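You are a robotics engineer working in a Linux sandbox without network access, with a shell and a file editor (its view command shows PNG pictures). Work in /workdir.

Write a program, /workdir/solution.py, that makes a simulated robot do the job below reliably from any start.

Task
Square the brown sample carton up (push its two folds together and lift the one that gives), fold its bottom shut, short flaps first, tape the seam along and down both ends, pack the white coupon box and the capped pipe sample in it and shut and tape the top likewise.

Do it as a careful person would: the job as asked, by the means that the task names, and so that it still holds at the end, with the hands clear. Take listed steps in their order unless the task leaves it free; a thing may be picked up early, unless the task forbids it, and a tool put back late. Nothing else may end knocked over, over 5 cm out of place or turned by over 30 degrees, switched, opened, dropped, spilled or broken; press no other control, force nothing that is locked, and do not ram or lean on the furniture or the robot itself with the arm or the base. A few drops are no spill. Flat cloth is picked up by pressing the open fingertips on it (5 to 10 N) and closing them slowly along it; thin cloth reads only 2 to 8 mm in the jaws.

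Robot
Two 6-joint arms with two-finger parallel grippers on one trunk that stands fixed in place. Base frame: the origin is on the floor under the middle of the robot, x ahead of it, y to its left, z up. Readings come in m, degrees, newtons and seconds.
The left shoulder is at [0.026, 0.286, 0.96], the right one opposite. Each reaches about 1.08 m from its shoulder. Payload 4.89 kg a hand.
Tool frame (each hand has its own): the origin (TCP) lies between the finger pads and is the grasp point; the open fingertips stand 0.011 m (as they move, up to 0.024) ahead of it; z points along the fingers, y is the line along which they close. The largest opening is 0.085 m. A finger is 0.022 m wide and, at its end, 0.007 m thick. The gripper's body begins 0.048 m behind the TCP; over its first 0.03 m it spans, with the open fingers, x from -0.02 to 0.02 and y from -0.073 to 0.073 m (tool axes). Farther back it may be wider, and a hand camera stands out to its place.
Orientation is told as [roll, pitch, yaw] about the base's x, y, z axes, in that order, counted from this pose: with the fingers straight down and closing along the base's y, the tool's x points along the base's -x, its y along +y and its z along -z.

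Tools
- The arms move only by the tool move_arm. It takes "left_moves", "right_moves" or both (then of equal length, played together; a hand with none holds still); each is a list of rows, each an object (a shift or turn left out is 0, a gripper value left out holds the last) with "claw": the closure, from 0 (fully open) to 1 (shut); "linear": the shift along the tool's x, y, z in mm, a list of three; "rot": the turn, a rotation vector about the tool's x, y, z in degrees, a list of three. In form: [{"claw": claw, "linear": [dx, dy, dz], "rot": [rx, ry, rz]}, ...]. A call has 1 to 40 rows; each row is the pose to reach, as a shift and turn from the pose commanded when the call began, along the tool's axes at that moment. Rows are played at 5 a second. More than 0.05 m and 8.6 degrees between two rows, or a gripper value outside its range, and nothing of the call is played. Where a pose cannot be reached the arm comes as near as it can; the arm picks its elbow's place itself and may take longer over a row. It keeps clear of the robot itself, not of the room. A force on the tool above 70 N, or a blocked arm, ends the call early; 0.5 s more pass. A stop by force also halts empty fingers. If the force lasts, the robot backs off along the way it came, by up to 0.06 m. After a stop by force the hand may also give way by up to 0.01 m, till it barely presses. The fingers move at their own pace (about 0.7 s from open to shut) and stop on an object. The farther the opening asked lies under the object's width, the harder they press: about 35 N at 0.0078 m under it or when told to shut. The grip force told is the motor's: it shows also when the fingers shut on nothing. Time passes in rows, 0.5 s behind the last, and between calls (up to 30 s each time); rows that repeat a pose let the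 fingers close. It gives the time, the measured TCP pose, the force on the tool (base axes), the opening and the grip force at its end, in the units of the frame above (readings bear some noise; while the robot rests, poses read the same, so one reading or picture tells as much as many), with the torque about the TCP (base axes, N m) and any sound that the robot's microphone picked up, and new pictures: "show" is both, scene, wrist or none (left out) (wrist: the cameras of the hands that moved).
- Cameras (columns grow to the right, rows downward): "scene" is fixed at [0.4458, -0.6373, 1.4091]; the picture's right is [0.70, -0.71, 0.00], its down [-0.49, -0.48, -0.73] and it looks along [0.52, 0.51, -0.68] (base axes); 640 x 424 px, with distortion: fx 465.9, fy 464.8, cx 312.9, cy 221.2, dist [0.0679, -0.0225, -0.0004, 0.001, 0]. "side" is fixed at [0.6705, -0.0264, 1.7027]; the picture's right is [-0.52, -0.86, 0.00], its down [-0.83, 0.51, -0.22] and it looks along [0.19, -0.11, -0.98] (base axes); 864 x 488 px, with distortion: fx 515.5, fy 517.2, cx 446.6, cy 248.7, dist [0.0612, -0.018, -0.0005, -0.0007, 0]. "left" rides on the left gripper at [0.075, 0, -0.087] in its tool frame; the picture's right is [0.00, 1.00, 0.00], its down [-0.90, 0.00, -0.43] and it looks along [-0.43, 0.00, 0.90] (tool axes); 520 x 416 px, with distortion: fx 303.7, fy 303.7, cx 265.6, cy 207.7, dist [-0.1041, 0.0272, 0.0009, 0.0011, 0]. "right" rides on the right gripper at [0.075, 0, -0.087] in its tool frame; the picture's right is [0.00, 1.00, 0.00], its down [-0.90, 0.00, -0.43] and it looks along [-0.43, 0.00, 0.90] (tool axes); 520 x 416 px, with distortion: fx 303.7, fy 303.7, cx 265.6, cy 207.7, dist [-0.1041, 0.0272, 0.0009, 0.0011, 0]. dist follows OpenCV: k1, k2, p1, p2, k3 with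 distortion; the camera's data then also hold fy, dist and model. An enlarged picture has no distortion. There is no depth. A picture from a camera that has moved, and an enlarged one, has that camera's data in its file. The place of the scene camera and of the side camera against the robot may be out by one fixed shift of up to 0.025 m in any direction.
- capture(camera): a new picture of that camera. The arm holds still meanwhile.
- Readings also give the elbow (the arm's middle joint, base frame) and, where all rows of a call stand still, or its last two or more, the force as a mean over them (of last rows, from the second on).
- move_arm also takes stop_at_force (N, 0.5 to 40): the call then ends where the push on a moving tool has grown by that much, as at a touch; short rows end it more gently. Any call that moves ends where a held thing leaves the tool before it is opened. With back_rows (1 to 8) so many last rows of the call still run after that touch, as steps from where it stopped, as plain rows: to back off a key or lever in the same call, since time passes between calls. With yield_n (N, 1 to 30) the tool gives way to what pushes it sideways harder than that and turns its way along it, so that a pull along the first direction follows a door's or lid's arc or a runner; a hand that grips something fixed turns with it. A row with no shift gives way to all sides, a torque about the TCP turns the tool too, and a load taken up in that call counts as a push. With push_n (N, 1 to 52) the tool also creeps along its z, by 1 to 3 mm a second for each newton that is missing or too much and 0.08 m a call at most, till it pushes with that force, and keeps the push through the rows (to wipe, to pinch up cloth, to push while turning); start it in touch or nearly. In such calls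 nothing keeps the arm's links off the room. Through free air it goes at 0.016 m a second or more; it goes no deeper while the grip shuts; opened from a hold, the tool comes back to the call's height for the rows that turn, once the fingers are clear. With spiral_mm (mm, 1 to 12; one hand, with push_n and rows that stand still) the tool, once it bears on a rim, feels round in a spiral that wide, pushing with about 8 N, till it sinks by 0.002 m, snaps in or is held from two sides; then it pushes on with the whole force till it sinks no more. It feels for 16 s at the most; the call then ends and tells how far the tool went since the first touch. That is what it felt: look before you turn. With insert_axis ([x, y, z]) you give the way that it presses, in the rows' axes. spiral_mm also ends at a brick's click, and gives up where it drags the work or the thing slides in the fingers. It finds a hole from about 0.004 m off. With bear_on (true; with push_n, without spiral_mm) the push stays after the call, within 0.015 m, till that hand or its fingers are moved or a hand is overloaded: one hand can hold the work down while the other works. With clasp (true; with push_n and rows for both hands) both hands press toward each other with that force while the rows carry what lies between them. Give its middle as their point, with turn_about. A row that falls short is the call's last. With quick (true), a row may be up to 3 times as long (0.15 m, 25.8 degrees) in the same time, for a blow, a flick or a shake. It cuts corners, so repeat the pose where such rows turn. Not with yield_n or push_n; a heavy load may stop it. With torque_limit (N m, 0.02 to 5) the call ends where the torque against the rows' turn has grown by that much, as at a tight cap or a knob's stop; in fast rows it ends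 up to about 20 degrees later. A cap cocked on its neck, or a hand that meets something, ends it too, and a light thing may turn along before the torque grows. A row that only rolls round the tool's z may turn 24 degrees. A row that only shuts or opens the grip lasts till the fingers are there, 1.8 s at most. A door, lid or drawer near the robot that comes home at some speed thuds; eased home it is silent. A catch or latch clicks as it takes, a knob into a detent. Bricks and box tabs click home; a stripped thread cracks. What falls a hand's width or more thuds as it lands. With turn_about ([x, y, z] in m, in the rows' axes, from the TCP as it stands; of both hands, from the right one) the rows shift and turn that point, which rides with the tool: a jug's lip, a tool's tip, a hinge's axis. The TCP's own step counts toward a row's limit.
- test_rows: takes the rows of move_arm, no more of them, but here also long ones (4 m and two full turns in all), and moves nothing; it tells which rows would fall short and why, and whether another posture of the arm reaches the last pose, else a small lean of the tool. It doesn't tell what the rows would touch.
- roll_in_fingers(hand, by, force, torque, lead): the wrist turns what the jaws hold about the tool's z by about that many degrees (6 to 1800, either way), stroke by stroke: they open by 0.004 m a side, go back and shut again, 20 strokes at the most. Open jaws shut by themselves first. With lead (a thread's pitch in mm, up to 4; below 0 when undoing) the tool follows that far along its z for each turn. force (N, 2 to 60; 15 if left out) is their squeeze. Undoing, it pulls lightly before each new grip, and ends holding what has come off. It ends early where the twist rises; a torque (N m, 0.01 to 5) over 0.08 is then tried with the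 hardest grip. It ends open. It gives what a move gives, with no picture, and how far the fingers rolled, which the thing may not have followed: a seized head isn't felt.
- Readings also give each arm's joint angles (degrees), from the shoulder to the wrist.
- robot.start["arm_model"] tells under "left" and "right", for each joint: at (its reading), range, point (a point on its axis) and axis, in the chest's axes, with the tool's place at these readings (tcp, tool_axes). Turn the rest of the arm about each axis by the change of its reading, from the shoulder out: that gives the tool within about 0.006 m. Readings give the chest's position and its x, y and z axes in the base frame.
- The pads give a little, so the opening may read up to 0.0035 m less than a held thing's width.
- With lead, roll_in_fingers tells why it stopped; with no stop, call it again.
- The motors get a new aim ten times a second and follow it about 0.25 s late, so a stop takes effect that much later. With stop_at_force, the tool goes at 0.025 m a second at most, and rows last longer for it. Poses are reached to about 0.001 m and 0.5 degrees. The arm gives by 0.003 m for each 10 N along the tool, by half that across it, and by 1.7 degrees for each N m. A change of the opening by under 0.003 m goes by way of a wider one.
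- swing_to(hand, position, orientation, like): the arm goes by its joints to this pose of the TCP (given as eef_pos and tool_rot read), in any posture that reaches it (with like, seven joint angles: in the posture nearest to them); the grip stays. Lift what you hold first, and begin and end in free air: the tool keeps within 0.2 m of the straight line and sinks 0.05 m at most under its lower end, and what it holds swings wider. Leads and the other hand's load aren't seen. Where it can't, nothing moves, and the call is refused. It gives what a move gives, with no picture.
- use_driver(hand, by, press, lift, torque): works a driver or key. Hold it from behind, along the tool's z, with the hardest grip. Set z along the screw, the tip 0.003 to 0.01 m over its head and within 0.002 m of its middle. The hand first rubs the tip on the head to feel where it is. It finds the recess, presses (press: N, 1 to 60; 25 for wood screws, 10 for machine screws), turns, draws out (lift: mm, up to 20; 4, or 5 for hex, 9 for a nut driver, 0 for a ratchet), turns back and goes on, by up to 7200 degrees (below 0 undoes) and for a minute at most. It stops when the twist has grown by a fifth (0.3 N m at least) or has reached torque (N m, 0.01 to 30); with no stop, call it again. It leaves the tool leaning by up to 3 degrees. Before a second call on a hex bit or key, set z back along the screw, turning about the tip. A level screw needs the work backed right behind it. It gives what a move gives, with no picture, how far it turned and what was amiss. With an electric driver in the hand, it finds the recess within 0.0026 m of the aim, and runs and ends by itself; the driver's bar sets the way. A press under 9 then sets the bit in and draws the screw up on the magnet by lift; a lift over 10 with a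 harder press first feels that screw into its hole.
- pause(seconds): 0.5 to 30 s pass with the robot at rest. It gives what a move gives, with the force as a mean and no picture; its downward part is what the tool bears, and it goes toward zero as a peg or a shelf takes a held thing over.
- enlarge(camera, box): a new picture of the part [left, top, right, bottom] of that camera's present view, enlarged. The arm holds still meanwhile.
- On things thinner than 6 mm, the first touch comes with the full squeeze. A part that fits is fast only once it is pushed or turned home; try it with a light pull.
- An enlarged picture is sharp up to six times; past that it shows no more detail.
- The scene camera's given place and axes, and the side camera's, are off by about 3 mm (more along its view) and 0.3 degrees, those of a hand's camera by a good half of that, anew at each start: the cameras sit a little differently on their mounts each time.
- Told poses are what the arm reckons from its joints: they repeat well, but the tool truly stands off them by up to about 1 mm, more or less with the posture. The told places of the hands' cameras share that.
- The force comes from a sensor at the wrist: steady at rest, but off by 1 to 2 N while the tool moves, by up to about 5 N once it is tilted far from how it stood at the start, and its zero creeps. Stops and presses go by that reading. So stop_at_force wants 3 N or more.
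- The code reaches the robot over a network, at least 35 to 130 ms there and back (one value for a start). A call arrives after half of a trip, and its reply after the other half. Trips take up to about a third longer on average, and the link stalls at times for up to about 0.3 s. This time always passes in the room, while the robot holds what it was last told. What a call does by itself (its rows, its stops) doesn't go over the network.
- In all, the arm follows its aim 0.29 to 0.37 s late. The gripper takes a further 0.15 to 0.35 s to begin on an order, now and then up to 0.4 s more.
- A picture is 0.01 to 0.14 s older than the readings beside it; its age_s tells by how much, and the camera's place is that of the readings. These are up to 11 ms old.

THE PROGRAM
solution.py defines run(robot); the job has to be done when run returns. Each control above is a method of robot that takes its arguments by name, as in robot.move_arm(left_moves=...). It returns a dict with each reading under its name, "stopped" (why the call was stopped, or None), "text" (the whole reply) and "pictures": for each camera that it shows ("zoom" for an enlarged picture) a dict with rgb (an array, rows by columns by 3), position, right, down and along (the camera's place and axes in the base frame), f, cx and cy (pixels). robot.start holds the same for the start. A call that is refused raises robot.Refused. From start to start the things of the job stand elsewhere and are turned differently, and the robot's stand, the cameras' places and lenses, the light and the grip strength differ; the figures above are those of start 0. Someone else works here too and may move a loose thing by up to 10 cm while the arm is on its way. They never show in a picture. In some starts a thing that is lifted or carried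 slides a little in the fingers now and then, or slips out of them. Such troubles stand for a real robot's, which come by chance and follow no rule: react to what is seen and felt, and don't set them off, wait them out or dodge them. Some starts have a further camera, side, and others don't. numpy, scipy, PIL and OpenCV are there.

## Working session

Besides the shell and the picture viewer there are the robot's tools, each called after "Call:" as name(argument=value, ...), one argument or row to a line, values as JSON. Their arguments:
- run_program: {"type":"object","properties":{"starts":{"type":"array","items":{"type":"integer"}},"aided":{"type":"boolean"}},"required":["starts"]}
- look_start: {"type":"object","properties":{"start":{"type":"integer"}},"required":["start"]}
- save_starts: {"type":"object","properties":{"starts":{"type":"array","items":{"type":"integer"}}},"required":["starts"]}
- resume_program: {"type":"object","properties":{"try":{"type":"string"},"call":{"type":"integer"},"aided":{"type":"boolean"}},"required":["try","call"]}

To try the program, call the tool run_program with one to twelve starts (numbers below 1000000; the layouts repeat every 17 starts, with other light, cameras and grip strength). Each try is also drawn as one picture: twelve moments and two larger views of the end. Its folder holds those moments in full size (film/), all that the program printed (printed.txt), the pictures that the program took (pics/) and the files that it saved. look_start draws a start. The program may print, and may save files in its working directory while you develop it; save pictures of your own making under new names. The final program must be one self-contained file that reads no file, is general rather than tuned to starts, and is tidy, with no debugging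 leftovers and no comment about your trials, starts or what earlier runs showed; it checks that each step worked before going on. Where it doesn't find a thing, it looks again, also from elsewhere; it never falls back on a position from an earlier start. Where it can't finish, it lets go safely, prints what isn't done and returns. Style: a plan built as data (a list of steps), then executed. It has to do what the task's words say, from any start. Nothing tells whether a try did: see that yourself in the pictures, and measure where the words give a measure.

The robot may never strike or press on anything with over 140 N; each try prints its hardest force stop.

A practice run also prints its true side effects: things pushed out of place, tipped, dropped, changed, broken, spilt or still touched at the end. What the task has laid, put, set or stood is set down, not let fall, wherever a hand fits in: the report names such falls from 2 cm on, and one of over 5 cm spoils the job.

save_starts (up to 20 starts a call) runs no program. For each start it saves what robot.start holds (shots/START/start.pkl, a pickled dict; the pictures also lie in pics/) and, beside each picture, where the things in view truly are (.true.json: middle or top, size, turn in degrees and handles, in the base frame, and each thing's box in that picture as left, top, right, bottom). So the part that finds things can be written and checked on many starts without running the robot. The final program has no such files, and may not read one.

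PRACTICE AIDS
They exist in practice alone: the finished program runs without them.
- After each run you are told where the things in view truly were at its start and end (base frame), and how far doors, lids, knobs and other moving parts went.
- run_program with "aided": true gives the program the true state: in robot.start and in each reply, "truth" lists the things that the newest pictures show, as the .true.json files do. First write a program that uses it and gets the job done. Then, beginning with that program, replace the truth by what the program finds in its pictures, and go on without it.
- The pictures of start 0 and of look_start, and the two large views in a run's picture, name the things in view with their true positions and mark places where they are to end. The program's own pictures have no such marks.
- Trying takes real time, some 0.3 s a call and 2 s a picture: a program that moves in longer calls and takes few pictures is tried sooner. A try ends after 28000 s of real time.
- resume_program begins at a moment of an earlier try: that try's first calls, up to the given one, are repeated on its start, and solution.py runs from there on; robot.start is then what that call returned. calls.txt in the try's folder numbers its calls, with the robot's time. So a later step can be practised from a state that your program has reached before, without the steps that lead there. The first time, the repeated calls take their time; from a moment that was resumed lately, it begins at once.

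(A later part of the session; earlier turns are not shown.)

```bash
cd /workdir; sed -n 1,420p src/job.py
```

```text
# ---------------------------------------------------------------- the bench

WORK_X = 0.735
CLEAR_HEIGHT = TABLE + 0.3
SEARCH_POINTS = {LEFT: [(0.82, 0.15), (0.8, -0.02), (0.9, 0.35), (0.68, 0.3)],
                 RIGHT: [(0.78, -0.5), (0.88, -0.25), (0.8, -0.72)]}


def for_both(function):
    return {hand: function(hand) for hand in HANDS}


def way_down(grip, height):
    """The poses that lead from high over the table to so far over a grip."""
    return [pose([-0.05, 0, height + 0.12]) @ grip, raised(grip, height)]


def gaps(points, others):
    """The distance from each of the points to the nearest of the others."""
    return np.linalg.norm(points[:, None] - others[None], axis=2).min(axis=1)


class Bench:
    """What is known of the things on the table, and the moves for looking at them."""

    def __init__(self, robot):
        self.arms = Arms(robot)
        self.eyes = Eyes(robot, self.arms)
        self.carton = Carton(LYING)
        self.carton_place = None
        self.outcomes = []
        self.lies = {}
        self.packed = {}
        self.gun_home = None
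        self.gun_grasp = GUN.grasp
        self.as_gripped = None
        self.spot = np.array([WORK_X, -0.15, 0.0])
        self.taping_spot = np.array([WORK_X - 0.01, -0.05, 0.0])

    def lift_clear(self, hands):
        told = self.arms.told
        self.arms.move({h: raised(told[h], max(0, CLEAR_HEIGHT - told[h][2, 3])) for h in hands})

    def withdraw(self, hands=HANDS):
        """Lifts the hands clear and brings them, open, to where they overlook the work spot."""
        self.lift_clear(hands)
        self.arms.go({h: pose([self.spot[0] - 0.1, self.spot[1] + SIDE[h] * 0.2, TABLE + 0.42],
                              rot(X, -28 * SIDE[h]) @ pitched(5)) for h in hands}, claw=0.0, hold=2)
        self.arms.resync(hands)

    def view_of(self, hand, point, slant=0):
        """Takes a hand over a point of the table, or slanted to one side of it, for a picture."""
        self.lift_clear([hand])
        position = [min(point[0] - 0.13, 0.85), point[1] - 0.36 * sin(slant), CLEAR_HEIGHT + 0.02]
        self.arms.move({hand: pose(position, rot(X, slant) @ pitched(8))}, claw=0.0, hold=2)
        return self.eyes.views([hand])[0]

    def see_carton(self, *shapes):
        """Steps back and looks where the carton is and which of the shapes it has; returns that shape."""
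        shapes = shapes or [self.carton]
        whole_table = ((0.82, -0.15, 0), (0.2, 0.35, 50))
        area = whole_table if self.carton_place is None else (self.carton_place, (0.11, 0.11, 25))
        self.withdraw()
        found = self.eyes.find_carton(shapes, self.eyes.views(HANDS), *area)
        if found is None:
            views = [self.view_of(hand, (0.8, -0.15 + 0.2 * SIDE[hand])) for hand in (RIGHT, LEFT)]
            found = self.eyes.find_carton(shapes, views, *whole_table)
        if found is None:
            self.carton_place = None
            raise Failed("the carton is nowhere in sight")
        self.carton, self.carton_place = found
        return self.carton

    def see(self, thing, hand):
        """Looks for a thing near its last place; unless it shows clearly there, searches the table from above."""
        eyes, found = self.eyes, []
        if thing in self.lies:
            found.append(eyes.find_thing(thing, eyes.views([hand]), self.lies[thing].place, 0.11))
        for point in SEARCH_POINTS[hand]:
            if not any(lie and lie.score > SURE_SCORE for lie in found):
                found.append(eyes.find_thing(thing, [self.view_of(hand, point)], point, 0.3))
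        if not any(found):
            raise Failed(f"the {thing.name} is nowhere in sight")
        self.lies[thing] = max(filter(None, found), key=lambda lie: lie.score)
        return self.lies[thing]

    def close_in(self, thing, hand, choose_grip, opening):
        """Hovers over a thing until a look from there confirms its place, then lowers the open fingers around it."""
        for _ in range(5):
            before = self.lies[thing]
            grip = choose_grip(before)
            self.arms.go({hand: way_down(grip, 0.08)}, claw=claw_for(opening), hold=2)
            now = self.see(thing, hand)
            if now.rest == before.rest and gaps(now.outline(), before.outline()).max() < 0.008:
                grip = choose_grip(now)
                self.arms.go({hand: raised(grip, 0.07)}, claw=claw_for(opening))
                self.arms.go({hand: grip}, stop_at_force=8)
                return grip
        raise Failed(f"the {thing.name} does not stay in its place")

    def obstacles(self, but):
        """Points on the carton and on the loose things but one."""
        frame = raised(on_table(self.carton_place), self.carton.middle_height())
        a, b, _, d = apply(frame, self.carton.panels()).transpose(1, 0, 2)
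        return np.vstack([a + s * (b - a) + t * (d - a) for s in np.linspace(0, 1, 15) for t in np.linspace(0, 1, 7)]
                         + [apply(lie.frame(), thing.hull) for thing, lie in self.lies.items() if thing is not but])


def survey(bench):
    bench.see_carton()
    bench.gun_home = bench.see(GUN, RIGHT).place
    for sample in SAMPLES:
        bench.see(sample, LEFT)
    gun_edge = bench.lies[GUN].outline()[:, 1].max()
    bench.spot[1] = np.clip(-0.05, gun_edge + 0.3, gun_edge + 0.58)
    bench.taping_spot[1] = np.clip(-0.05, gun_edge + 0.2, gun_edge + 0.58)


def check_survey(bench):
    if bench.carton_place is None or any(thing not in bench.lies for thing in (GUN, *SAMPLES)):
        raise Failed("not all things were found")


def check_shape(bench):
    """Makes sure that the carton has the first of the shapes that the step can leave."""
    if bench.see_carton(*bench.outcomes) is not bench.outcomes[0]:
        raise Failed("the carton does not have the shape that it should")


# ---------------------------------------------------------------- the samples

HAND_BALLS = np.array([(0, 0.043, 0.005, 0.012), (0, -0.043, 0.005, 0.012), (0, 0.05, -0.055, 0.025),
                       (0, -0.05, -0.055, 0.025), (0, 0, -0.11, 0.05), (0.075, 0, -0.1, 0.03)])


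def sample_grip(bench, lie):
    """The most upright grip that is in reach and keeps the hand off the other things."""
    x, y, yaw = lie.place
    if lie.is_round():
        yaws = [(turn, abs(turn) / 30) for turn in range(-110, 71, 20)]
    else:
        yaws = [(wrap(yaw + skew + 20, 180) - 20, 2 * abs(skew)) for skew in (0, -14, 14, -28, 28)]
    obstacles = bench.obstacles(but=lie.thing)
    options = []
    for pitch, (turn, cost) in itertools.product((0, 15, 30, 45), yaws):
        depth = max(0.021, lie.size()[2] - 0.024) - 0.006 * sin(pitch)
        grip = fingertips_at([x, y, TABLE + lie.size()[2] - depth], rot(Z, turn) @ pitched(pitch), 0.4)
        crowding = (HAND_BALLS[:, 3] - gaps(apply(grip, HAND_BALLS[:, :3]), obstacles)).max()
        options.append((pitch + cost + 4000 * max(0, crowding), grip))
    for _, grip in sorted(options, key=lambda option: option[0]):
        if bench.arms.reaches(LEFT, [raised(grip, 0.09), grip]):
            return grip
    raise Failed(f"the {lie.thing.name} is out of reach")


def pick(bench, sample):
    grip = bench.close_in(sample, LEFT, lambda lie: sample_grip(bench, lie), 0.078)
    bench.arms.grip([LEFT], sample, bench.lies[sample].size()[1])
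    return grip


def put_aside(bench, sample, grip, height):
    """Carries the gripped sample to a free place beside the work spot."""
    arms, lie = bench.arms, bench.lies[sample]
    obstacles = bench.obstacles(but=sample)[:, :2]
    goals = [replace(lie, place=bench.spot + [dx, 0.245, 0]) for dx in (-0.05, 0.07, 0.01, -0.08, 0.12)]
    goal = max(goals, key=lambda option: min(gaps(option.outline(), obstacles).min(), 0.045))
    yaw = np.degrees(np.arctan2(-grip[0, 1], grip[1, 1]))
    put = on_table(goal.place) @ inverse(on_table([*lie.place[:2], yaw])) @ grip
    arms.go({LEFT: [raised(grip, height), raised(put, height), raised(put, 0.02)]}, speed=0.12, hold=1)
    bench.lies[sample] = goal
    arms.move({LEFT: raised(put, -0.004)}, speed=0.015, stop_at_force=4)
    arms.set_claw([LEFT], claw_for(0.07))
    arms.go({LEFT: raised(put, 0.09)}, hold=2)
    bench.see(sample, LEFT)


def in_the_way(bench):
    """The samples that lie on the work spot, or too far off to be taken straight from above."""
    lies = sorted((bench.lies[sample] for sample in SAMPLES), key=lambda lie: -lie.place[1])
    return [lie.thing for lie in lies
            if lie.outline()[:, 1].min() < bench.spot[1] + 0.2 or apart(lie.place, bench.arms.feet[LEFT]) > 0.86]


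def make_room(bench):
    for sample in in_the_way(bench):
        put_aside(bench, sample, pick(bench, sample), 0.055)


def check_room(bench):
    for sample in SAMPLES:
        bench.view_of(LEFT, bench.lies[sample].place)
        bench.see(sample, LEFT)
    if in_the_way(bench):
        raise Failed("a sample still lies in the way")


def over_carton(bench, height, tilt=0):
    """The left hand over the middle of the open carton, tilted about its knuckles."""
    return on_table(bench.carton_place) @ pose(Z * (height + 0.074), rot(Y, tilt) @ leaning(LEFT, 0)) @ pose(0.074 * Z)


def pack(bench, sample):
    """Sets a sample down on the carton's floor, beside the middle, on the side that is still free."""
    arms = bench.arms
    bring_back(bench, bench.spot, 0.025)
    bench.view_of(LEFT, bench.lies[sample].place)
    bench.see(sample, LEFT)
    grip = pick(bench, sample)
    if grip[2, 2] > -0.99:
        put_aside(bench, sample, grip, 0.2)
        grip = pick(bench, sample)
    far_side_taken = any(lie.place[0] > bench.carton_place[0] for lie in bench.packed.values())

    def inside(height, tilt):
        return over_carton(bench, grip[2, 3] - TABLE + 3 * CARD + height, tilt if far_side_taken else -tilt)

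    arms.go({LEFT: [raised(grip, 0.2), inside(0.19, 0)]}, hold=1)
    arms.go({LEFT: [inside(0.05, 0), inside(0.04, 20)]}, spin=15, stop_at_force=12)
    if not arms.move({LEFT: inside(0.01, 20)}, stop_at_force=10):
        arms.move({LEFT: inside(-0.01, 20)}, speed=0.012, stop_at_force=4)
    arms.set_claw([LEFT], claw_for(bench.lies[sample].size()[1] + 0.01))
    way_out = [inside(0.012, 17), inside(0.035, 14), inside(0.06, 0), inside(0.19, 0)]
    arms.go({LEFT: [T for T in way_out if T[2, 3] > arms.told[LEFT][2, 3]]}, speed=0.06)


def check_packed(bench, sample):
    bench.see_carton()
    bench.arms.go({LEFT: [over_carton(bench, z) for z in (0.3, 0.23)]}, hold=2)
    lie = bench.eyes.find_thing(sample, bench.eyes.views([LEFT]), bench.carton_place, 0.085, TABLE + 2 * CARD)
    bench.withdraw()
    if lie is None:
        raise Failed(f"the {sample.name} does not show in the carton")
    bench.packed[sample] = lie
    del bench.lies[sample]


# ---------------------------------------------------------------- squaring up and turning

def blank_place(bench):
    return bench.spot - [0, HALF_WIDTH, 0]


def slide_blank(bench):
    """Slides the flat carton to the work spot under the fingertips of both hands."""
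    arms = bench.arms

    def finger(hand, frame, height):
        point = apply(frame, [0, 0.14 * SIDE[hand], 0.0105 - 0.002 * SIDE[hand] + height])
        return fingertips_at(point, rot(Z, -50 * SIDE[hand]) @ pitched(35), 1.0, 1)

    bench.see_carton()
    start, goal = on_table(bench.carton_place), on_table(blank_place(bench))
    arms.go(for_both(lambda h: [finger(h, start, z) for z in (0.12, 0.05)]), claw=1.0, hold=1)
    arms.go(for_both(lambda h: finger(h, start, 0.012)), stop_at_force=10)
    arms.go(for_both(lambda h: finger(h, start, -0.004)), speed=0.03, hold=2)
    arms.go(for_both(lambda h: [finger(h, blend(start, goal, t), -0.004) for t in np.linspace(0, 1, 9)]),
            speed=0.08, hold=2)
    bench.carton_place = blank_place(bench)


def check_blank(bench):
    bench.see_carton()
    if apart(bench.carton_place, blank_place(bench)) > 0.025 or abs(bench.carton_place[2]) > 7:
        raise Failed("the flat carton is not on the work spot")


def push_folds(bench):
    """Pushes the two folds together and lifts the one that gives, until the carton is square."""
    arms = bench.arms
    frame = on_table(bench.carton_place) @ pose([0, HALF_WIDTH, 0])

    def finger(hand, corner, squeeze):
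        if hand == LEFT:
            lean = np.interp(corner, [45, 80], [0, 28])
            height = 0.002 + 2 * FINGER_HALF_WIDTH * sin(lean)
            y = HALF_LENGTH + CARD * sin(corner) - squeeze
        else:
            lean, under_fold = 0, np.interp(corner, [10, 50], [0.0032, 0.011])
            height = 2 * HALF_WIDTH * sin(corner) + CARD * (1 - cos(corner)) - under_fold
            y = -HALF_LENGTH - 2 * HALF_WIDTH * cos(corner) - CARD * sin(corner) + squeeze
        return frame @ fingertips_at([0, y, height], leaning(hand, lean), 0.4, -1)

    arms.go(for_both(lambda h: [raised(finger(h, FLAT, -0.01), z) for z in (0.15, 0.06)]), claw=0.4, hold=1)
    arms.go(for_both(lambda h: finger(h, FLAT, -0.01)), stop_at_force=8)
    arms.go(for_both(lambda h: finger(h, FLAT, 0.015)), speed=0.02, hold=2)
    arms.go(for_both(lambda h: finger(h, 10, 0.015)), speed=0.015, hold=2)
    arms.go(for_both(lambda h: finger(h, 15, 0.006)), speed=0.02, hold=2)
    for a, b in ((15, 45), (45, 70), (70, 92)):
        arms.go(for_both(lambda h: [finger(h, w, 0.005) for w in np.linspace(a, b, 7)]), speed=0.06, hold=2)
    arms.go(for_both(lambda h: [finger(h, w, 0.003) for w in np.linspace(92, 25, 14)]), speed=0.06, hold=2)
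    arms.go(for_both(lambda h: finger(h, 25, -0.012)), speed=0.06)


def check_opened(bench):
    if bench.see_carton(*[replace(bench.carton, corner=w) for w in (FLAT, *range(24, 52, 3))]).corner == FLAT:
        raise Failed("the carton still lies flat")


def stand_up(bench):
    """By its short bottom flaps, bends the carton past square so that it stays square, and stands it bottom up."""
    arms, lying = bench.arms, bench.carton
    square = replace(lying, corner=SQUARE)
    bench.outcomes = [square.turned(Y, 90), *[replace(lying, corner=w) for w in range(27, 112, 7)]]
    frame = on_table(bench.carton_place) @ pose([0, HALF_WIDTH * cos(lying.corner), 0])

    def on_flap(hand, corner, twist=0):
        middle = np.array([-0.1, SIDE[hand] * HALF_LENGTH - HALF_WIDTH * cos(corner), CARD + HALF_WIDTH * sin(corner)])
        wall = rot(X, 90 - corner - twist)
        return frame @ pose(middle + wall @ [0, SIDE[hand] * CARD / 2, SIDE[hand] * 0.004], wall @ pitched(62))

    def bend(corners, twist=0):
        arms.go(for_both(lambda h: [raised(on_flap(h, w, twist), 0.005) for w in corners]), spin=25, hold=3)

    back = pose([0, 0, -0.062])
    arms.go(for_both(lambda h: [raised(on_flap(h, lying.corner) @ back, z) for z in (0.12, 0)]), claw=0.68, hold=1)
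    arms.go(for_both(lambda h: on_flap(h, lying.corner)), stop_at_force=8)
    arms.grip(HANDS, lying, CARD)
    bend(np.linspace(lying.corner, 135, 16))
    bend([135], twist=2)
    bend(np.linspace(135, SQUARE, 8))
    grips = for_both(lambda h: inverse(raised(frame, square.middle_height())) @ on_flap(h, SQUARE))
    roll_over(bench, square, grips, bench.spot - 0.03 * X)
    arms.set_claw(HANDS, 0.55)


def roll_over(bench, carton, grips, place):
    """Tips the held carton away from the robot by a quarter turn, just clear of the table."""
    def hand_at(hand, angle, clearance):
        height = carton.turned(Y, angle).middle_height() + clearance
        return on_table(place) @ pose(Z * height, rot(Y, angle)) @ grips[hand]

    bench.arms.go(for_both(lambda h: [hand_at(h, a, 0.008) for a in range(0, 91, 5)]), speed=0.1, spin=25, hold=2)
    bench.arms.go(for_both(lambda h: hand_at(h, 90, 0.001)), speed=0.02, hold=2)
    bench.carton_place = place.copy()


def clasp(bench, pitch):
    """Clasps the carton between the hands; returns their poses about its middle."""
    arms, carton = bench.arms, bench.carton
    middle = raised(on_table(bench.carton_place), carton.middle_height())
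    half_width = abs(carton.attitude[1]) @ [HALF_LENGTH, HALF_WIDTH, 0] + CARD

    def at_wall(hand, clearance):
        point = SIDE[hand] * (half_width + clearance) * Y + 0.01 * carton.attitude[:, 2]
        return fingertips_at(point, rot(Y, -pitch) @ leaning(hand, 42), 0.35, -1)

    arms.go(for_both(lambda h: raised(middle @ at_wall(h, 0.03), 0.15)), claw=0.35, hold=1)
    arms.go(for_both(lambda h: middle @ at_wall(h, 0.03)), stop_at_force=12)
    arms.go(for_both(lambda h: middle @ at_wall(h, -0.005)), speed=0.03, hold=2)
    return for_both(lambda h: at_wall(h, -0.005))


def unclasp(bench):
    bench.arms.go(for_both(lambda h: pose(SIDE[h] * 0.035 * Y) @ bench.arms.told[h]), speed=0.04)


def tip_over(bench):
    bench.outcomes = [bench.carton.turned(Y, 90), bench.carton]
    roll_over(bench, bench.carton, clasp(bench, 60), bench.spot)
    unclasp(bench)


def bring_back(bench, place, slack):
    """Carries the carton to its place if it has been shoved farther than that from it."""
    if apart(bench.carton_place, place) > slack or abs(bench.carton_place[2]) > 12:
        start, goal = (raised(on_table(p), bench.carton.middle_height()) for p in (bench.carton_place, place))
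        way = [*(raised(blend(start, goal, t), 0.006) for t in np.linspace(0, 1, 7)), goal]
        grips = clasp(bench, 30)
        bench.arms.go(for_both(lambda h: [frame @ grips[h] for frame in way]), speed=0.06, spin=20, hold=2)
        bench.carton_place = place.copy()
        unclasp(bench)
        bench.see_carton()


def swing(bench, degrees, place):
    """Turns the standing carton on the table by one of its upright long flaps."""
    arms, carton = bench.arms, bench.carton
    bench.outcomes = [carton.turned(Z, degrees), carton]
    grip = pose(axes=rot(Z, 0 if degrees > 0 else 90)) @ pose(
        [0, HALF_WIDTH + CARD / 2, carton.middle_height() + LONG_HINGE + 0.058], FINGERS_DOWN)
    start, goal = on_table(bench.carton_place), on_table(place + [0, 0, degrees])
    arms.go({LEFT: raised(start @ grip, 0.06)}, claw=0.5, hold=1)
    arms.go({LEFT: start @ grip}, stop_at_force=6)
    arms.grip([LEFT], carton, CARD)
    arms.go({LEFT: [blend(start, goal, t) @ grip for t in np.linspace(0, 1, 13)]}, spin=30, hold=2)
    arms.set_claw([LEFT], 0.5)
    bench.carton_place = place.copy()


def turn_crosswise(bench):
    swing(bench, 90, bench.spot)


def turn_lengthwise(bench):
    swing(bench, -90, bench.taping_spot)


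# ---------------------------------------------------------------- the flaps

def reach_for_flaps(bench, offset, hinge, lean, claw):
    """Lowers each hand outside the flap on its side; returns the move that bends both flaps through some angles."""
    frame = raised(on_table(bench.carton_place), bench.carton.middle_height() + hinge)

    def pusher(hand, angle):
        side, axes = SIDE[hand], leaning(hand, lean(angle))
        flap = rot(X, side * angle)
        out = side * flap[:, 1]
        standoff = CARD / 2 + FINGER_HALF_WIDTH * abs(out @ axes[:, 0])
        return frame @ fingertips_at(side * (offset + CARD / 2) * Y + 0.055 * flap[:, 2] + standoff * out, axes, claw)

    def sweep(start, end, **options):
        bench.arms.go(for_both(lambda h: [pusher(h, a) for a in np.linspace(start, end, 13)]), speed=0.08, **options)

    bench.arms.go(for_both(lambda h: raised(pusher(h, -25), 0.06)), claw=claw, hold=1)
    bench.arms.go(for_both(lambda h: pusher(h, -25)), stop_at_force=12)
    return sweep


def fold_short_flaps(bench, end):
```

```bash
cd /workdir; sed -n 420,830p src/job.py
```

```text
def fold_short_flaps(bench, end):
    """Bends the short flaps far enough in for them to spring back to level."""
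    bench.outcomes = [bench.carton.folded(end, angle, OPEN) for angle in (SHUT, HALF_SHUT, OPEN)]
    bring_back(bench, bench.spot, 0.055)
    sweep = reach_for_flaps(bench, HALF_LENGTH, SHORT_HINGE, lambda angle: np.interp(angle, [0, 150], [25, 4]), 1.0)
    sweep(-25, 90, hold=2)
    sweep(90, 164, hold=3)
    sweep(164, 60)


def fold_long_flaps(bench, end):
    """Presses the long flaps shut; they spring back to half shut."""
    bench.outcomes = [bench.carton.folded(end, SHUT, angle) for angle in (HALF_SHUT, OPEN)]
    bring_back(bench, bench.taping_spot, 0.025)
    sweep = reach_for_flaps(bench, HALF_WIDTH, LONG_HINGE, lambda angle: 35, 0.3)
    sweep(-25, 60, stop_at_force=20, hold=2)
    sweep(60, 97, hold=3)
    sweep(97, 25)


# ---------------------------------------------------------------- the tape gun

HANDLE_WIDTH = 2 * GUN.handle_half_size[1]
# For each rest of a fallen gun: the heading at which it is tipped, and the attitude from which it settles in the next.
TIPPING = {Gun.ON_ROLL: (-25, rot(Y, -7) @ rot(X, -30)),
           Gun.FACE_DOWN: (-25, rot(Y, -10) @ rot(X, -102)),
           Gun.ON_ROLLER: (25, rot(Y, 1) @ rot(X, 33))}


def inspect_gun(bench):
    """Looks from straight above how the gun lies; from three sides if it does not lie flat."""
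    for _ in range(3):
        middle = apply(bench.lies[GUN].frame(), GUN.middle)
        bench.view_of(RIGHT, middle)
        lie = bench.see(GUN, RIGHT)
        if apart(apply(lie.frame(), GUN.middle), middle) < 0.06:
            break
    if lie.rest != Gun.FLAT:
        views = [bench.view_of(RIGHT, apply(lie.frame(), GUN.middle), slant) for slant in (-20, 30, 0)]
        bench.lies[GUN] = bench.eyes.find_thing(GUN, views, lie.place, 0.08) or lie
    return bench.lies[GUN]


def lies_ready(bench, lie):
    return lie.rest == Gun.FLAT and abs(wrap(lie.place[2])) < 50 and apart(lie.place, bench.gun_home) < 0.17


def lies_at_home(bench, lie):
    home = Lie(GUN, Gun.FLAT, bench.gun_home)
    return lie.rest == Gun.FLAT and np.linalg.norm(lie.outline() - home.outline(), axis=1).max() < 0.04


def right_gun(bench, lies_well=lies_at_home):
    for _ in range(7):
        if lies_well(bench, inspect_gun(bench)):
            return
        tow_gun(bench, bench.lies[GUN])
    raise Failed("the tape gun does not come to lie flat in its place")


def tow_gun(bench, lie):
    """Slides the gun homeward by its handle and turns it; if it has fallen over, tips it one rest nearer to flat."""
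    arms, rest, yaw = bench.arms, GUN.rests[lie.rest], lie.place[2]
    if lie.rest == Gun.FLAT:
        goal, (heading, tipped) = apply(on_table(bench.gun_home), GUN.middle), (bench.gun_home[2], np.eye(3))
    else:
        goal, (heading, tipped) = np.array([WORK_X + 0.045, bench.gun_home[1] + 0.06, 0]), TIPPING[lie.rest]
    turn = wrap(heading - yaw)
    attitudes = [rot(Z, yaw + a) @ rest[:3, :3] for a in np.linspace(0, np.clip(turn, -120, 120), 9)]
    if abs(turn) <= 120 and lie.rest != Gun.FLAT:
        attitudes += [rot(Z, heading) @ blend(rest, pose(axes=tipped), t)[:3, :3] for t in np.linspace(0.1, 1, 10)]
    way = [on_table((goal - attitude @ GUN.middle) * [1, 1, 0]) @ raised(GUN.resting(attitude), 0.002)
           for attitude in attitudes]
    handle = apply(lie.frame(), GUN.handle + 0.015 * X)
    for lean, (pitch, flip) in itertools.product((0, 15), ((15, 0), (0, 0), (0, 180), (-20, 0), (15, 180))):
        grip = pose(handle + 0.004 * Z, rot(Y, -lean) @ rot(Z, yaw) @ pitched(pitch) @ rot(Z, flip))
        poses = [frame @ inverse(lie.frame()) @ grip for frame in way]
        if arms.reaches(RIGHT, [*way_down(grip, 0.12), grip, *poses]):
            break
    else:
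        raise Failed("the fallen tape gun is out of reach")
    arms.go({RIGHT: way_down(grip, 0.12)}, claw=claw_for(0.07), hold=1)
    arms.go({RIGHT: grip}, stop_at_force=10)
    arms.grip([RIGHT], GUN, 2 * abs(rest[1, :3]) @ GUN.handle_half_size)
    bench.lies[GUN] = replace(lie, place=np.array([*way[-1][:2, 3], yaw + np.clip(turn, -120, 120)]))
    stop = arms.move({RIGHT: poses}, spin=15, stop_at_force=15, hold=1)
    arms.set_claw([RIGHT], claw_for(0.06))
    arms.go({RIGHT: arms.told[RIGHT] @ pose(-0.07 * Z)}, speed=0.05)
    if stop:
        raise Failed("towing the gun ended early: " + stop)


def rearing(place):
    """The gun's frames from lying at a place to hanging nose down. At first the table bears the weight of its nose."""
    start = apply(on_table(place), GUN.grasp[:3, 3])
    end = np.array([WORK_X + 0.03, max(start[1] + 0.05, -0.52), 0])
    frames = []
    for t in np.linspace(0, 1, 19):
        attitude = rot(Z, place[2] - t * (90 + wrap(place[2]))) @ rot(Y, 90 * t)
        x, y, _ = start + t * (end - start) - attitude @ GUN.grasp[:3, 3]
        clearance = np.interp(t, [0.7, 0.8, 1], [0, 0.006, 0.04])
        frames.append(raised(on_table((x, y, 0)) @ GUN.resting(attitude), clearance))
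    return frames


def take_gun(bench):
    def grasp(lie):
        if not lies_ready(bench, lie):
            raise Failed("the tape gun does not lie ready")
        return lie.frame() @ GUN.grasp

    right_gun(bench, lies_ready)
    bench.close_in(GUN, RIGHT, grasp, 0.056)
    bench.gun_grasp = GUN.grasp
    bench.arms.grip([RIGHT], GUN, HANDLE_WIDTH)
    bench.as_gripped = bench.eyes.hand_on_gun()
    bench.arms.go({RIGHT: [frame @ GUN.grasp for frame in rearing(bench.lies[GUN].place)]}, speed=0.12, hold=2)
    check_gun_grasp(bench)


def measure_gun_grasp(bench):
    """Notes how far the gun has slid and pivoted between the pads since it was gripped."""
    slip = bench.eyes.hand_on_gun(bench.as_gripped) - bench.as_gripped
    bench.gun_grasp = GUN.shifted_grasp(slip * [1, 0, 1, 1, 0])


def check_gun_grasp(bench):
    """Makes sure that the gun sits well enough in the fingers to tape with."""
    measure_gun_grasp(bench)
    slid = np.linalg.norm((bench.gun_grasp - GUN.grasp)[:3, 3])
    turned = np.linalg.norm(turn_between(bench.gun_grasp, GUN.grasp))
    if slid > 0.018 or turned > 8 or abs(bench.arms.opening(RIGHT) - HANDLE_WIDTH) > 0.002:
        raise Failed("the tape gun has slipped in the fingers")


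def take_gun_aside(bench):
    """Lifts the roller off whichever face of the carton it is on, and brings the gun beside the carton."""
    told = bench.arms.told[RIGHT]
    x, y = told[:2, 3] - bench.carton_place[:2]
    if y > Taping.ASIDE:
        way = [pose([0.02 * np.sign(x), shift, 0.02]) @ told for shift in (0, Taping.ASIDE - 0.03 - y)]
        bench.arms.move({RIGHT: way}, speed=0.06)


def lay_gun_down(bench):
    """Sets the gun's nose on the table at its home and lowers its handle; that levels it if it has sagged."""
    arms, frames = bench.arms, rearing(bench.gun_home)[::-1]
    level = pose((bench.gun_grasp - GUN.grasp)[0, 3] * X) @ GUN.grasp
    way = [frame @ blend(bench.gun_grasp, level, t) for frame, t in zip(frames, np.linspace(0, 1, len(frames)) ** 4)]
    bench.lies[GUN] = Lie(GUN, Gun.FLAT, bench.gun_home)
    arms.go({RIGHT: way[0]}, speed=0.15, hold=1)
    arms.move({RIGHT: way}, stop_at_force=25, hold=1)
    arms.set_claw([RIGHT], claw_for(0.056))
    bench.lift_clear([RIGHT])


def check_gun(bench):
    if not lies_ready(bench, bench.see(GUN, RIGHT)):
        raise Failed("the tape gun is not back in its place")
    bench.see_carton()


class Taping:
    """One strip of tape: up the far end wall, along the seam toward the robot, and down the near end wall.

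    Places are those of the gun's roller, from the middle of the shut flaps; lean tips the handle toward the robot.
    """
    WALL = HALF_LENGTH + CARD + GUN.roller_radius
    ASIDE = -HALF_WIDTH - 0.06
    FLEX = 0.008
    UPRIGHT, TRAILING = 8, 55
    NOSE_DOWN = np.column_stack([-Z, X, -Y])

    def __init__(self, bench):
        self.bench, self.arms = bench, bench.arms
        self.top = raised(on_table(bench.carton_place), bench.carton.middle_height() + LONG_HINGE + CARD / 2)
        self.free = np.zeros(3)
        self.track = 0.0
        self.jaws = self.arms.opening(RIGHT)

    def gun(self, x, z, lean, y=0.0):
        roller = self.top @ pose([x, self.track + y, z], rot(Y, -lean) @ self.NOSE_DOWN)
        return roller @ pose(-GUN.roller - GUN.height * Z) @ self.bench.gun_grasp

    def on_face(self, point, normal, depth):
        x, z, lean = point
        return self.gun(x - depth * normal[0], z - depth * normal[2], lean)

    def on_seam(self, height):
        return self.top @ fingertips_at([-0.05, 0, height], rot(Z, -45) @ pitched(40), 0.0, 1)

    def beside_seam(self, height):
        return self.top @ fingertips_at([0.02, 0.04, height], leaning(LEFT, 50), 0.0, 1)

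    def pressing(self, normal):
        return (self.arms.force(RIGHT) - self.free) @ self.top[:3, :3] @ normal

    def jaws_give(self):
        """Whether the gun's lever begins to pry the fingers apart, so that they can press no harder."""
        return self.arms.opening(RIGHT) > self.jaws + 0.0002

    def bear_on(self, point, normal, depth, force, give):
        """Rolls to a point (x, z, lean) of a face and presses there with that force; returns the depth for it."""
        for _ in range(10):
            self.arms.go({RIGHT: self.on_face(point, normal, depth)}, speed=0.03, spin=15, hold=2)
            if self.jaws_give() and self.pressing(normal) > force / 2:
                return depth
            depth += np.clip((force - self.pressing(normal)) * give, -0.003, 0.003)
            if 0.8 * force < self.pressing(normal) < 2 * force:
                return depth
        raise Failed("the roller does not bear on the carton")

    def roll(self, points, normal, depth, force, give):
        """Rolls over a face, again harder and to either side until enough tape is heard; returns the last depth."""
        arms, heard = self.arms, self.arms.sounds.count("rip")
        for harder, rips, then_aside in ((1, 3, 0), (1.35, 2, -0.01), (1.35, 2, 0.02), (1.35, 2, -0.01)):
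            for point in points:
                depth = self.bear_on(point, normal, depth, force * harder, give)
            if arms.sounds.count("rip") >= heard + rips:
                return depth
            arms.go({RIGHT: self.on_face(points[-1], normal, depth - 0.012)}, speed=0.06)
            self.track += then_aside
            arms.go({RIGHT: [self.on_face(point, normal, depth - 0.012) for point in points[::-1]]}, speed=0.06)
        raise Failed("too little tape was heard coming off the roll")

    def hold_flaps_shut(self):
        self.arms.go({LEFT: self.on_seam(0.08)}, claw=0.0, hold=2)
        self.arms.press_down(LEFT, self.on_seam, 24)

    def up_the_far_wall(self):
        """Rolls up the far wall and round its edge; corrects the carton's place by where that wall is felt."""
        arms, wall, lean, radius = self.arms, self.WALL, self.UPRIGHT, GUN.roller_radius
        arms.go({RIGHT: self.gun(wall + 0.015, -0.047, lean, self.ASIDE)}, speed=0.12, hold=1)
        check_gun_grasp(self.bench)
        arms.go({RIGHT: self.gun(wall + 0.015, -0.047, lean)}, stop_at_force=10, hold=4)
        self.free = arms.force(RIGHT)
        depth = self.roll([(wall, z, lean) for z in np.linspace(-0.047, -0.008, 4)], X, 0.002, 6.5, 0.0009)
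        self.top = self.top @ pose((self.FLEX - depth) * X)
        arms.go({RIGHT: [self.gun(wall - radius + (radius - self.FLEX) * cos(a), 0.0105 * sin(a), lean)
                         for a in (0, 30, 60, 90)]}, speed=0.02)

    def along_the_seam(self):
        """Rolls to the near edge, and on until the roller is felt to leave it; returns that x."""
        arms, z = self.arms, GUN.roller_radius
        measure_gun_grasp(self.bench)
        depth = self.roll([(x, z, self.UPRIGHT) for x in np.linspace(0.104, 0.02, 6)], Z, 0.002, 7.0, 0.0003)
        arms.go({LEFT: [self.on_seam(0.04), pose(0.1 * Y) @ self.beside_seam(0.05)]}, speed=0.1)
        arms.go({RIGHT: self.gun(0.02, z - depth, self.UPRIGHT)})
        depth = self.roll(np.linspace((0, z, 15), (-0.097, z, self.TRAILING), 7), Z, depth, 7.0, 0.0004)
        arms.go({LEFT: [self.beside_seam(0.04), self.beside_seam(0.008)]}, speed=0.1, hold=2)
        arms.press_down(LEFT, self.beside_seam, 22)
        hardest = 0
        for x in np.arange(-0.1, -0.128, -0.003):
            arms.go({RIGHT: self.gun(x, z - depth, self.TRAILING)}, speed=0.02, hold=2)
            hardest = max(hardest, self.pressing(Z))
            if self.pressing(Z) < hardest - 4:
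                break
        return x

    def down_the_near_wall(self, edge):
        """Returns the x at which the roller presses on the wall."""
        wall, lean = edge - 0.011, self.TRAILING
        self.arms.go({RIGHT: [self.gun(wall + 0.003, 0.005, lean), self.gun(wall - 0.001, -0.002, lean)]},
                     speed=0.02, hold=4)
        self.free = self.arms.force(RIGHT)
        return wall + self.roll([(wall, z, lean) for z in np.linspace(-0.006, -0.041, 4)], -X, 0.002, 6.5, 0.0006)

    def cut(self, x):
        """Tips the gun until its blade bites through the tape."""
        for lean in range(47, 30, -2):
            self.arms.go({RIGHT: self.gun(x, np.interp(lean, [33, 45], [-0.032, -0.041]), lean)}, spin=15, hold=2)
            if tape_is_cut(self.bench):
                return
        raise Failed("the blade did not cut the tape")

    def leave(self):
        x, z = -self.WALL - 0.035, -0.04
        self.arms.go({RIGHT: self.gun(x, z, 45)}, speed=0.05)
        self.arms.go({RIGHT: [self.gun(x, z, 45, self.ASIDE), self.gun(0, z, 20, self.ASIDE - 0.02)]})
        self.bench.withdraw([LEFT])
        measure_gun_grasp(self.bench)


def tape_is_cut(bench):
    """Whether the last sound that the tape made was that of the blade."""
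    return [sound for sound in bench.arms.sounds if sound in ("rip", "snap")][-1:] == ["snap"]


def tape(bench, end):
    bench.outcomes = [bench.carton.folded(end, SHUT, angle) for angle in (SHUT, HALF_SHUT)]
    bring_back(bench, bench.taping_spot, 0.025)
    take_gun(bench)
    strip = Taping(bench)
    strip.hold_flaps_shut()
    strip.up_the_far_wall()
    edge = strip.along_the_seam()
    strip.cut(strip.down_the_near_wall(edge))
    strip.leave()
    lay_gun_down(bench)


# Where a hand looks at the tape from: x, y and z from the middle of the seam, then its yaw and pitch.
TAPE_LOOKOUTS = [(-0.15, 0.03, 0.09, 0, 15), (0.13, 0.05, 0.07, -150, -10),
                 (0.15, 0.09, 0.045, -135, -10), (-0.19, 0.08, 0.05, -20, 30)]


def check_tape(bench, end):
    """Makes sure that the flaps stay shut and that cut tape shows along the seam and down both ends."""
    check_shape(bench)
    if not tape_is_cut(bench):
        raise Failed("the tape is not cut off")
    top = raised(on_table(bench.carton_place), bench.carton.middle_height() + LONG_HINGE)
    views = bench.eyes.views(HANDS)
    hand = LEFT if bench.carton_place[1] > 0 else RIGHT
    side, overlook = SIDE[hand], bench.arms.told[hand]
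    for x, y, z, yaw, pitch in TAPE_LOOKOUTS:
        bench.arms.move({hand: top @ pose([x, y * side, z], rot(Z, yaw * side) @ pitched(pitch))}, hold=2)
        views += bench.eyes.views([hand])
        bench.arms.go({hand: overlook})
        if min(bench.eyes.taped_shares(bench.carton, bench.carton_place, end, views)) > 0.8:
            return
    raise Failed("the tape does not show all along the seam and down both ends")


# ---------------------------------------------------------------- the plan

ATTEMPTS = 12
Step = namedtuple("Step", "name do check")


def shutting(end):
    return [Step(f"fold the {end}'s short flaps", partial(fold_short_flaps, end=end), check_shape),
            Step(f"turn the {end} seam toward the robot", turn_lengthwise, check_shape),
            Step(f"fold the {end}'s long flaps", partial(fold_long_flaps, end=end), check_shape),
            Step(f"tape the {end}", partial(tape, end=end), partial(check_tape, end=end)),
            Step(f"leave the tape gun in its place after the {end}", right_gun, check_gun)]


PLAN = [Step("find the things", survey, check_survey),
        Step("make room", make_room, check_room),
        Step("slide the flat carton between the hands", slide_blank, check_blank),
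        Step("push the folds together", push_folds, check_opened),
        Step("set the carton square and stand it bottom up", stand_up, check_shape),
        *shutting(BOTTOM),
        Step("tip the carton on its end", tip_over, check_shape),
        Step("tip the carton upright", tip_over, check_shape),
        Step("turn the carton crosswise", turn_crosswise, check_shape),
        *[Step(f"pack the {sample.name}", partial(pack, sample=sample), partial(check_packed, sample=sample))
          for sample in SAMPLES],
        *shutting(TOP)]


def let_go(bench):
    """Sets down what the hands hold and takes them clear."""
    arms = bench.arms
    if arms.load(RIGHT) is GUN:
        take_gun_aside(bench)
    if arms.load(LEFT) in SAMPLES:
        bench.lift_clear([LEFT])
        put = pose([*bench.lies[arms.load(LEFT)].place[:2], TABLE + 0.025], arms.told[LEFT][:3, :3])
        arms.move({LEFT: raised(put, 0.24)}, hold=1)
        arms.move({LEFT: put}, stop_at_force=5)
    to_open = [hand for hand in HANDS if arms.load(hand) is not GUN and arms.opening(hand) < 0.06]
    if to_open:
        arms.set_claw(to_open, claw_for(0.06))
    if not arms.load(RIGHT) and all(arms.told[hand][2, 3] < CLEAR_HEIGHT for hand in HANDS):
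        arms.move(for_both(lambda h: pose(SIDE[h] * 0.02 * Y) @ arms.told[h]), stop_at_force=15)
    bench.lift_clear(HANDS)
    bench.withdraw([LEFT])
    if arms.load(RIGHT) is GUN:
        lay_gun_down(bench)
    bench.withdraw([RIGHT])


def succeeds(action, bench, name):
    try:
        action(bench)
    except (Failed, bench.arms.robot.Refused) as problem:
        print(f"Trouble at '{name}': {problem}")
        return False
    return True


def carry_out(step, bench):
    """Repeats a step until its check passes or the carton is lost; tells whether it has passed."""
    for _ in range(ATTEMPTS):
        if not succeeds(step.do, bench, step.name) and not any(succeeds(let_go, bench, "let go") for _ in range(3)):
            return False
        if succeeds(step.check, bench, step.name):
            return True
        if bench.carton_place is None:
            break
    return False


def run(robot):
    bench = Bench(robot)
    for k, step in enumerate(PLAN):
        if not carry_out(step, bench):
            succeeds(let_go, bench, "let go")
            print("Not done: " + "; ".join(left.name for left in PLAN[k:]) + ".")
            return
    print("The carton is packed, shut and taped.")
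```

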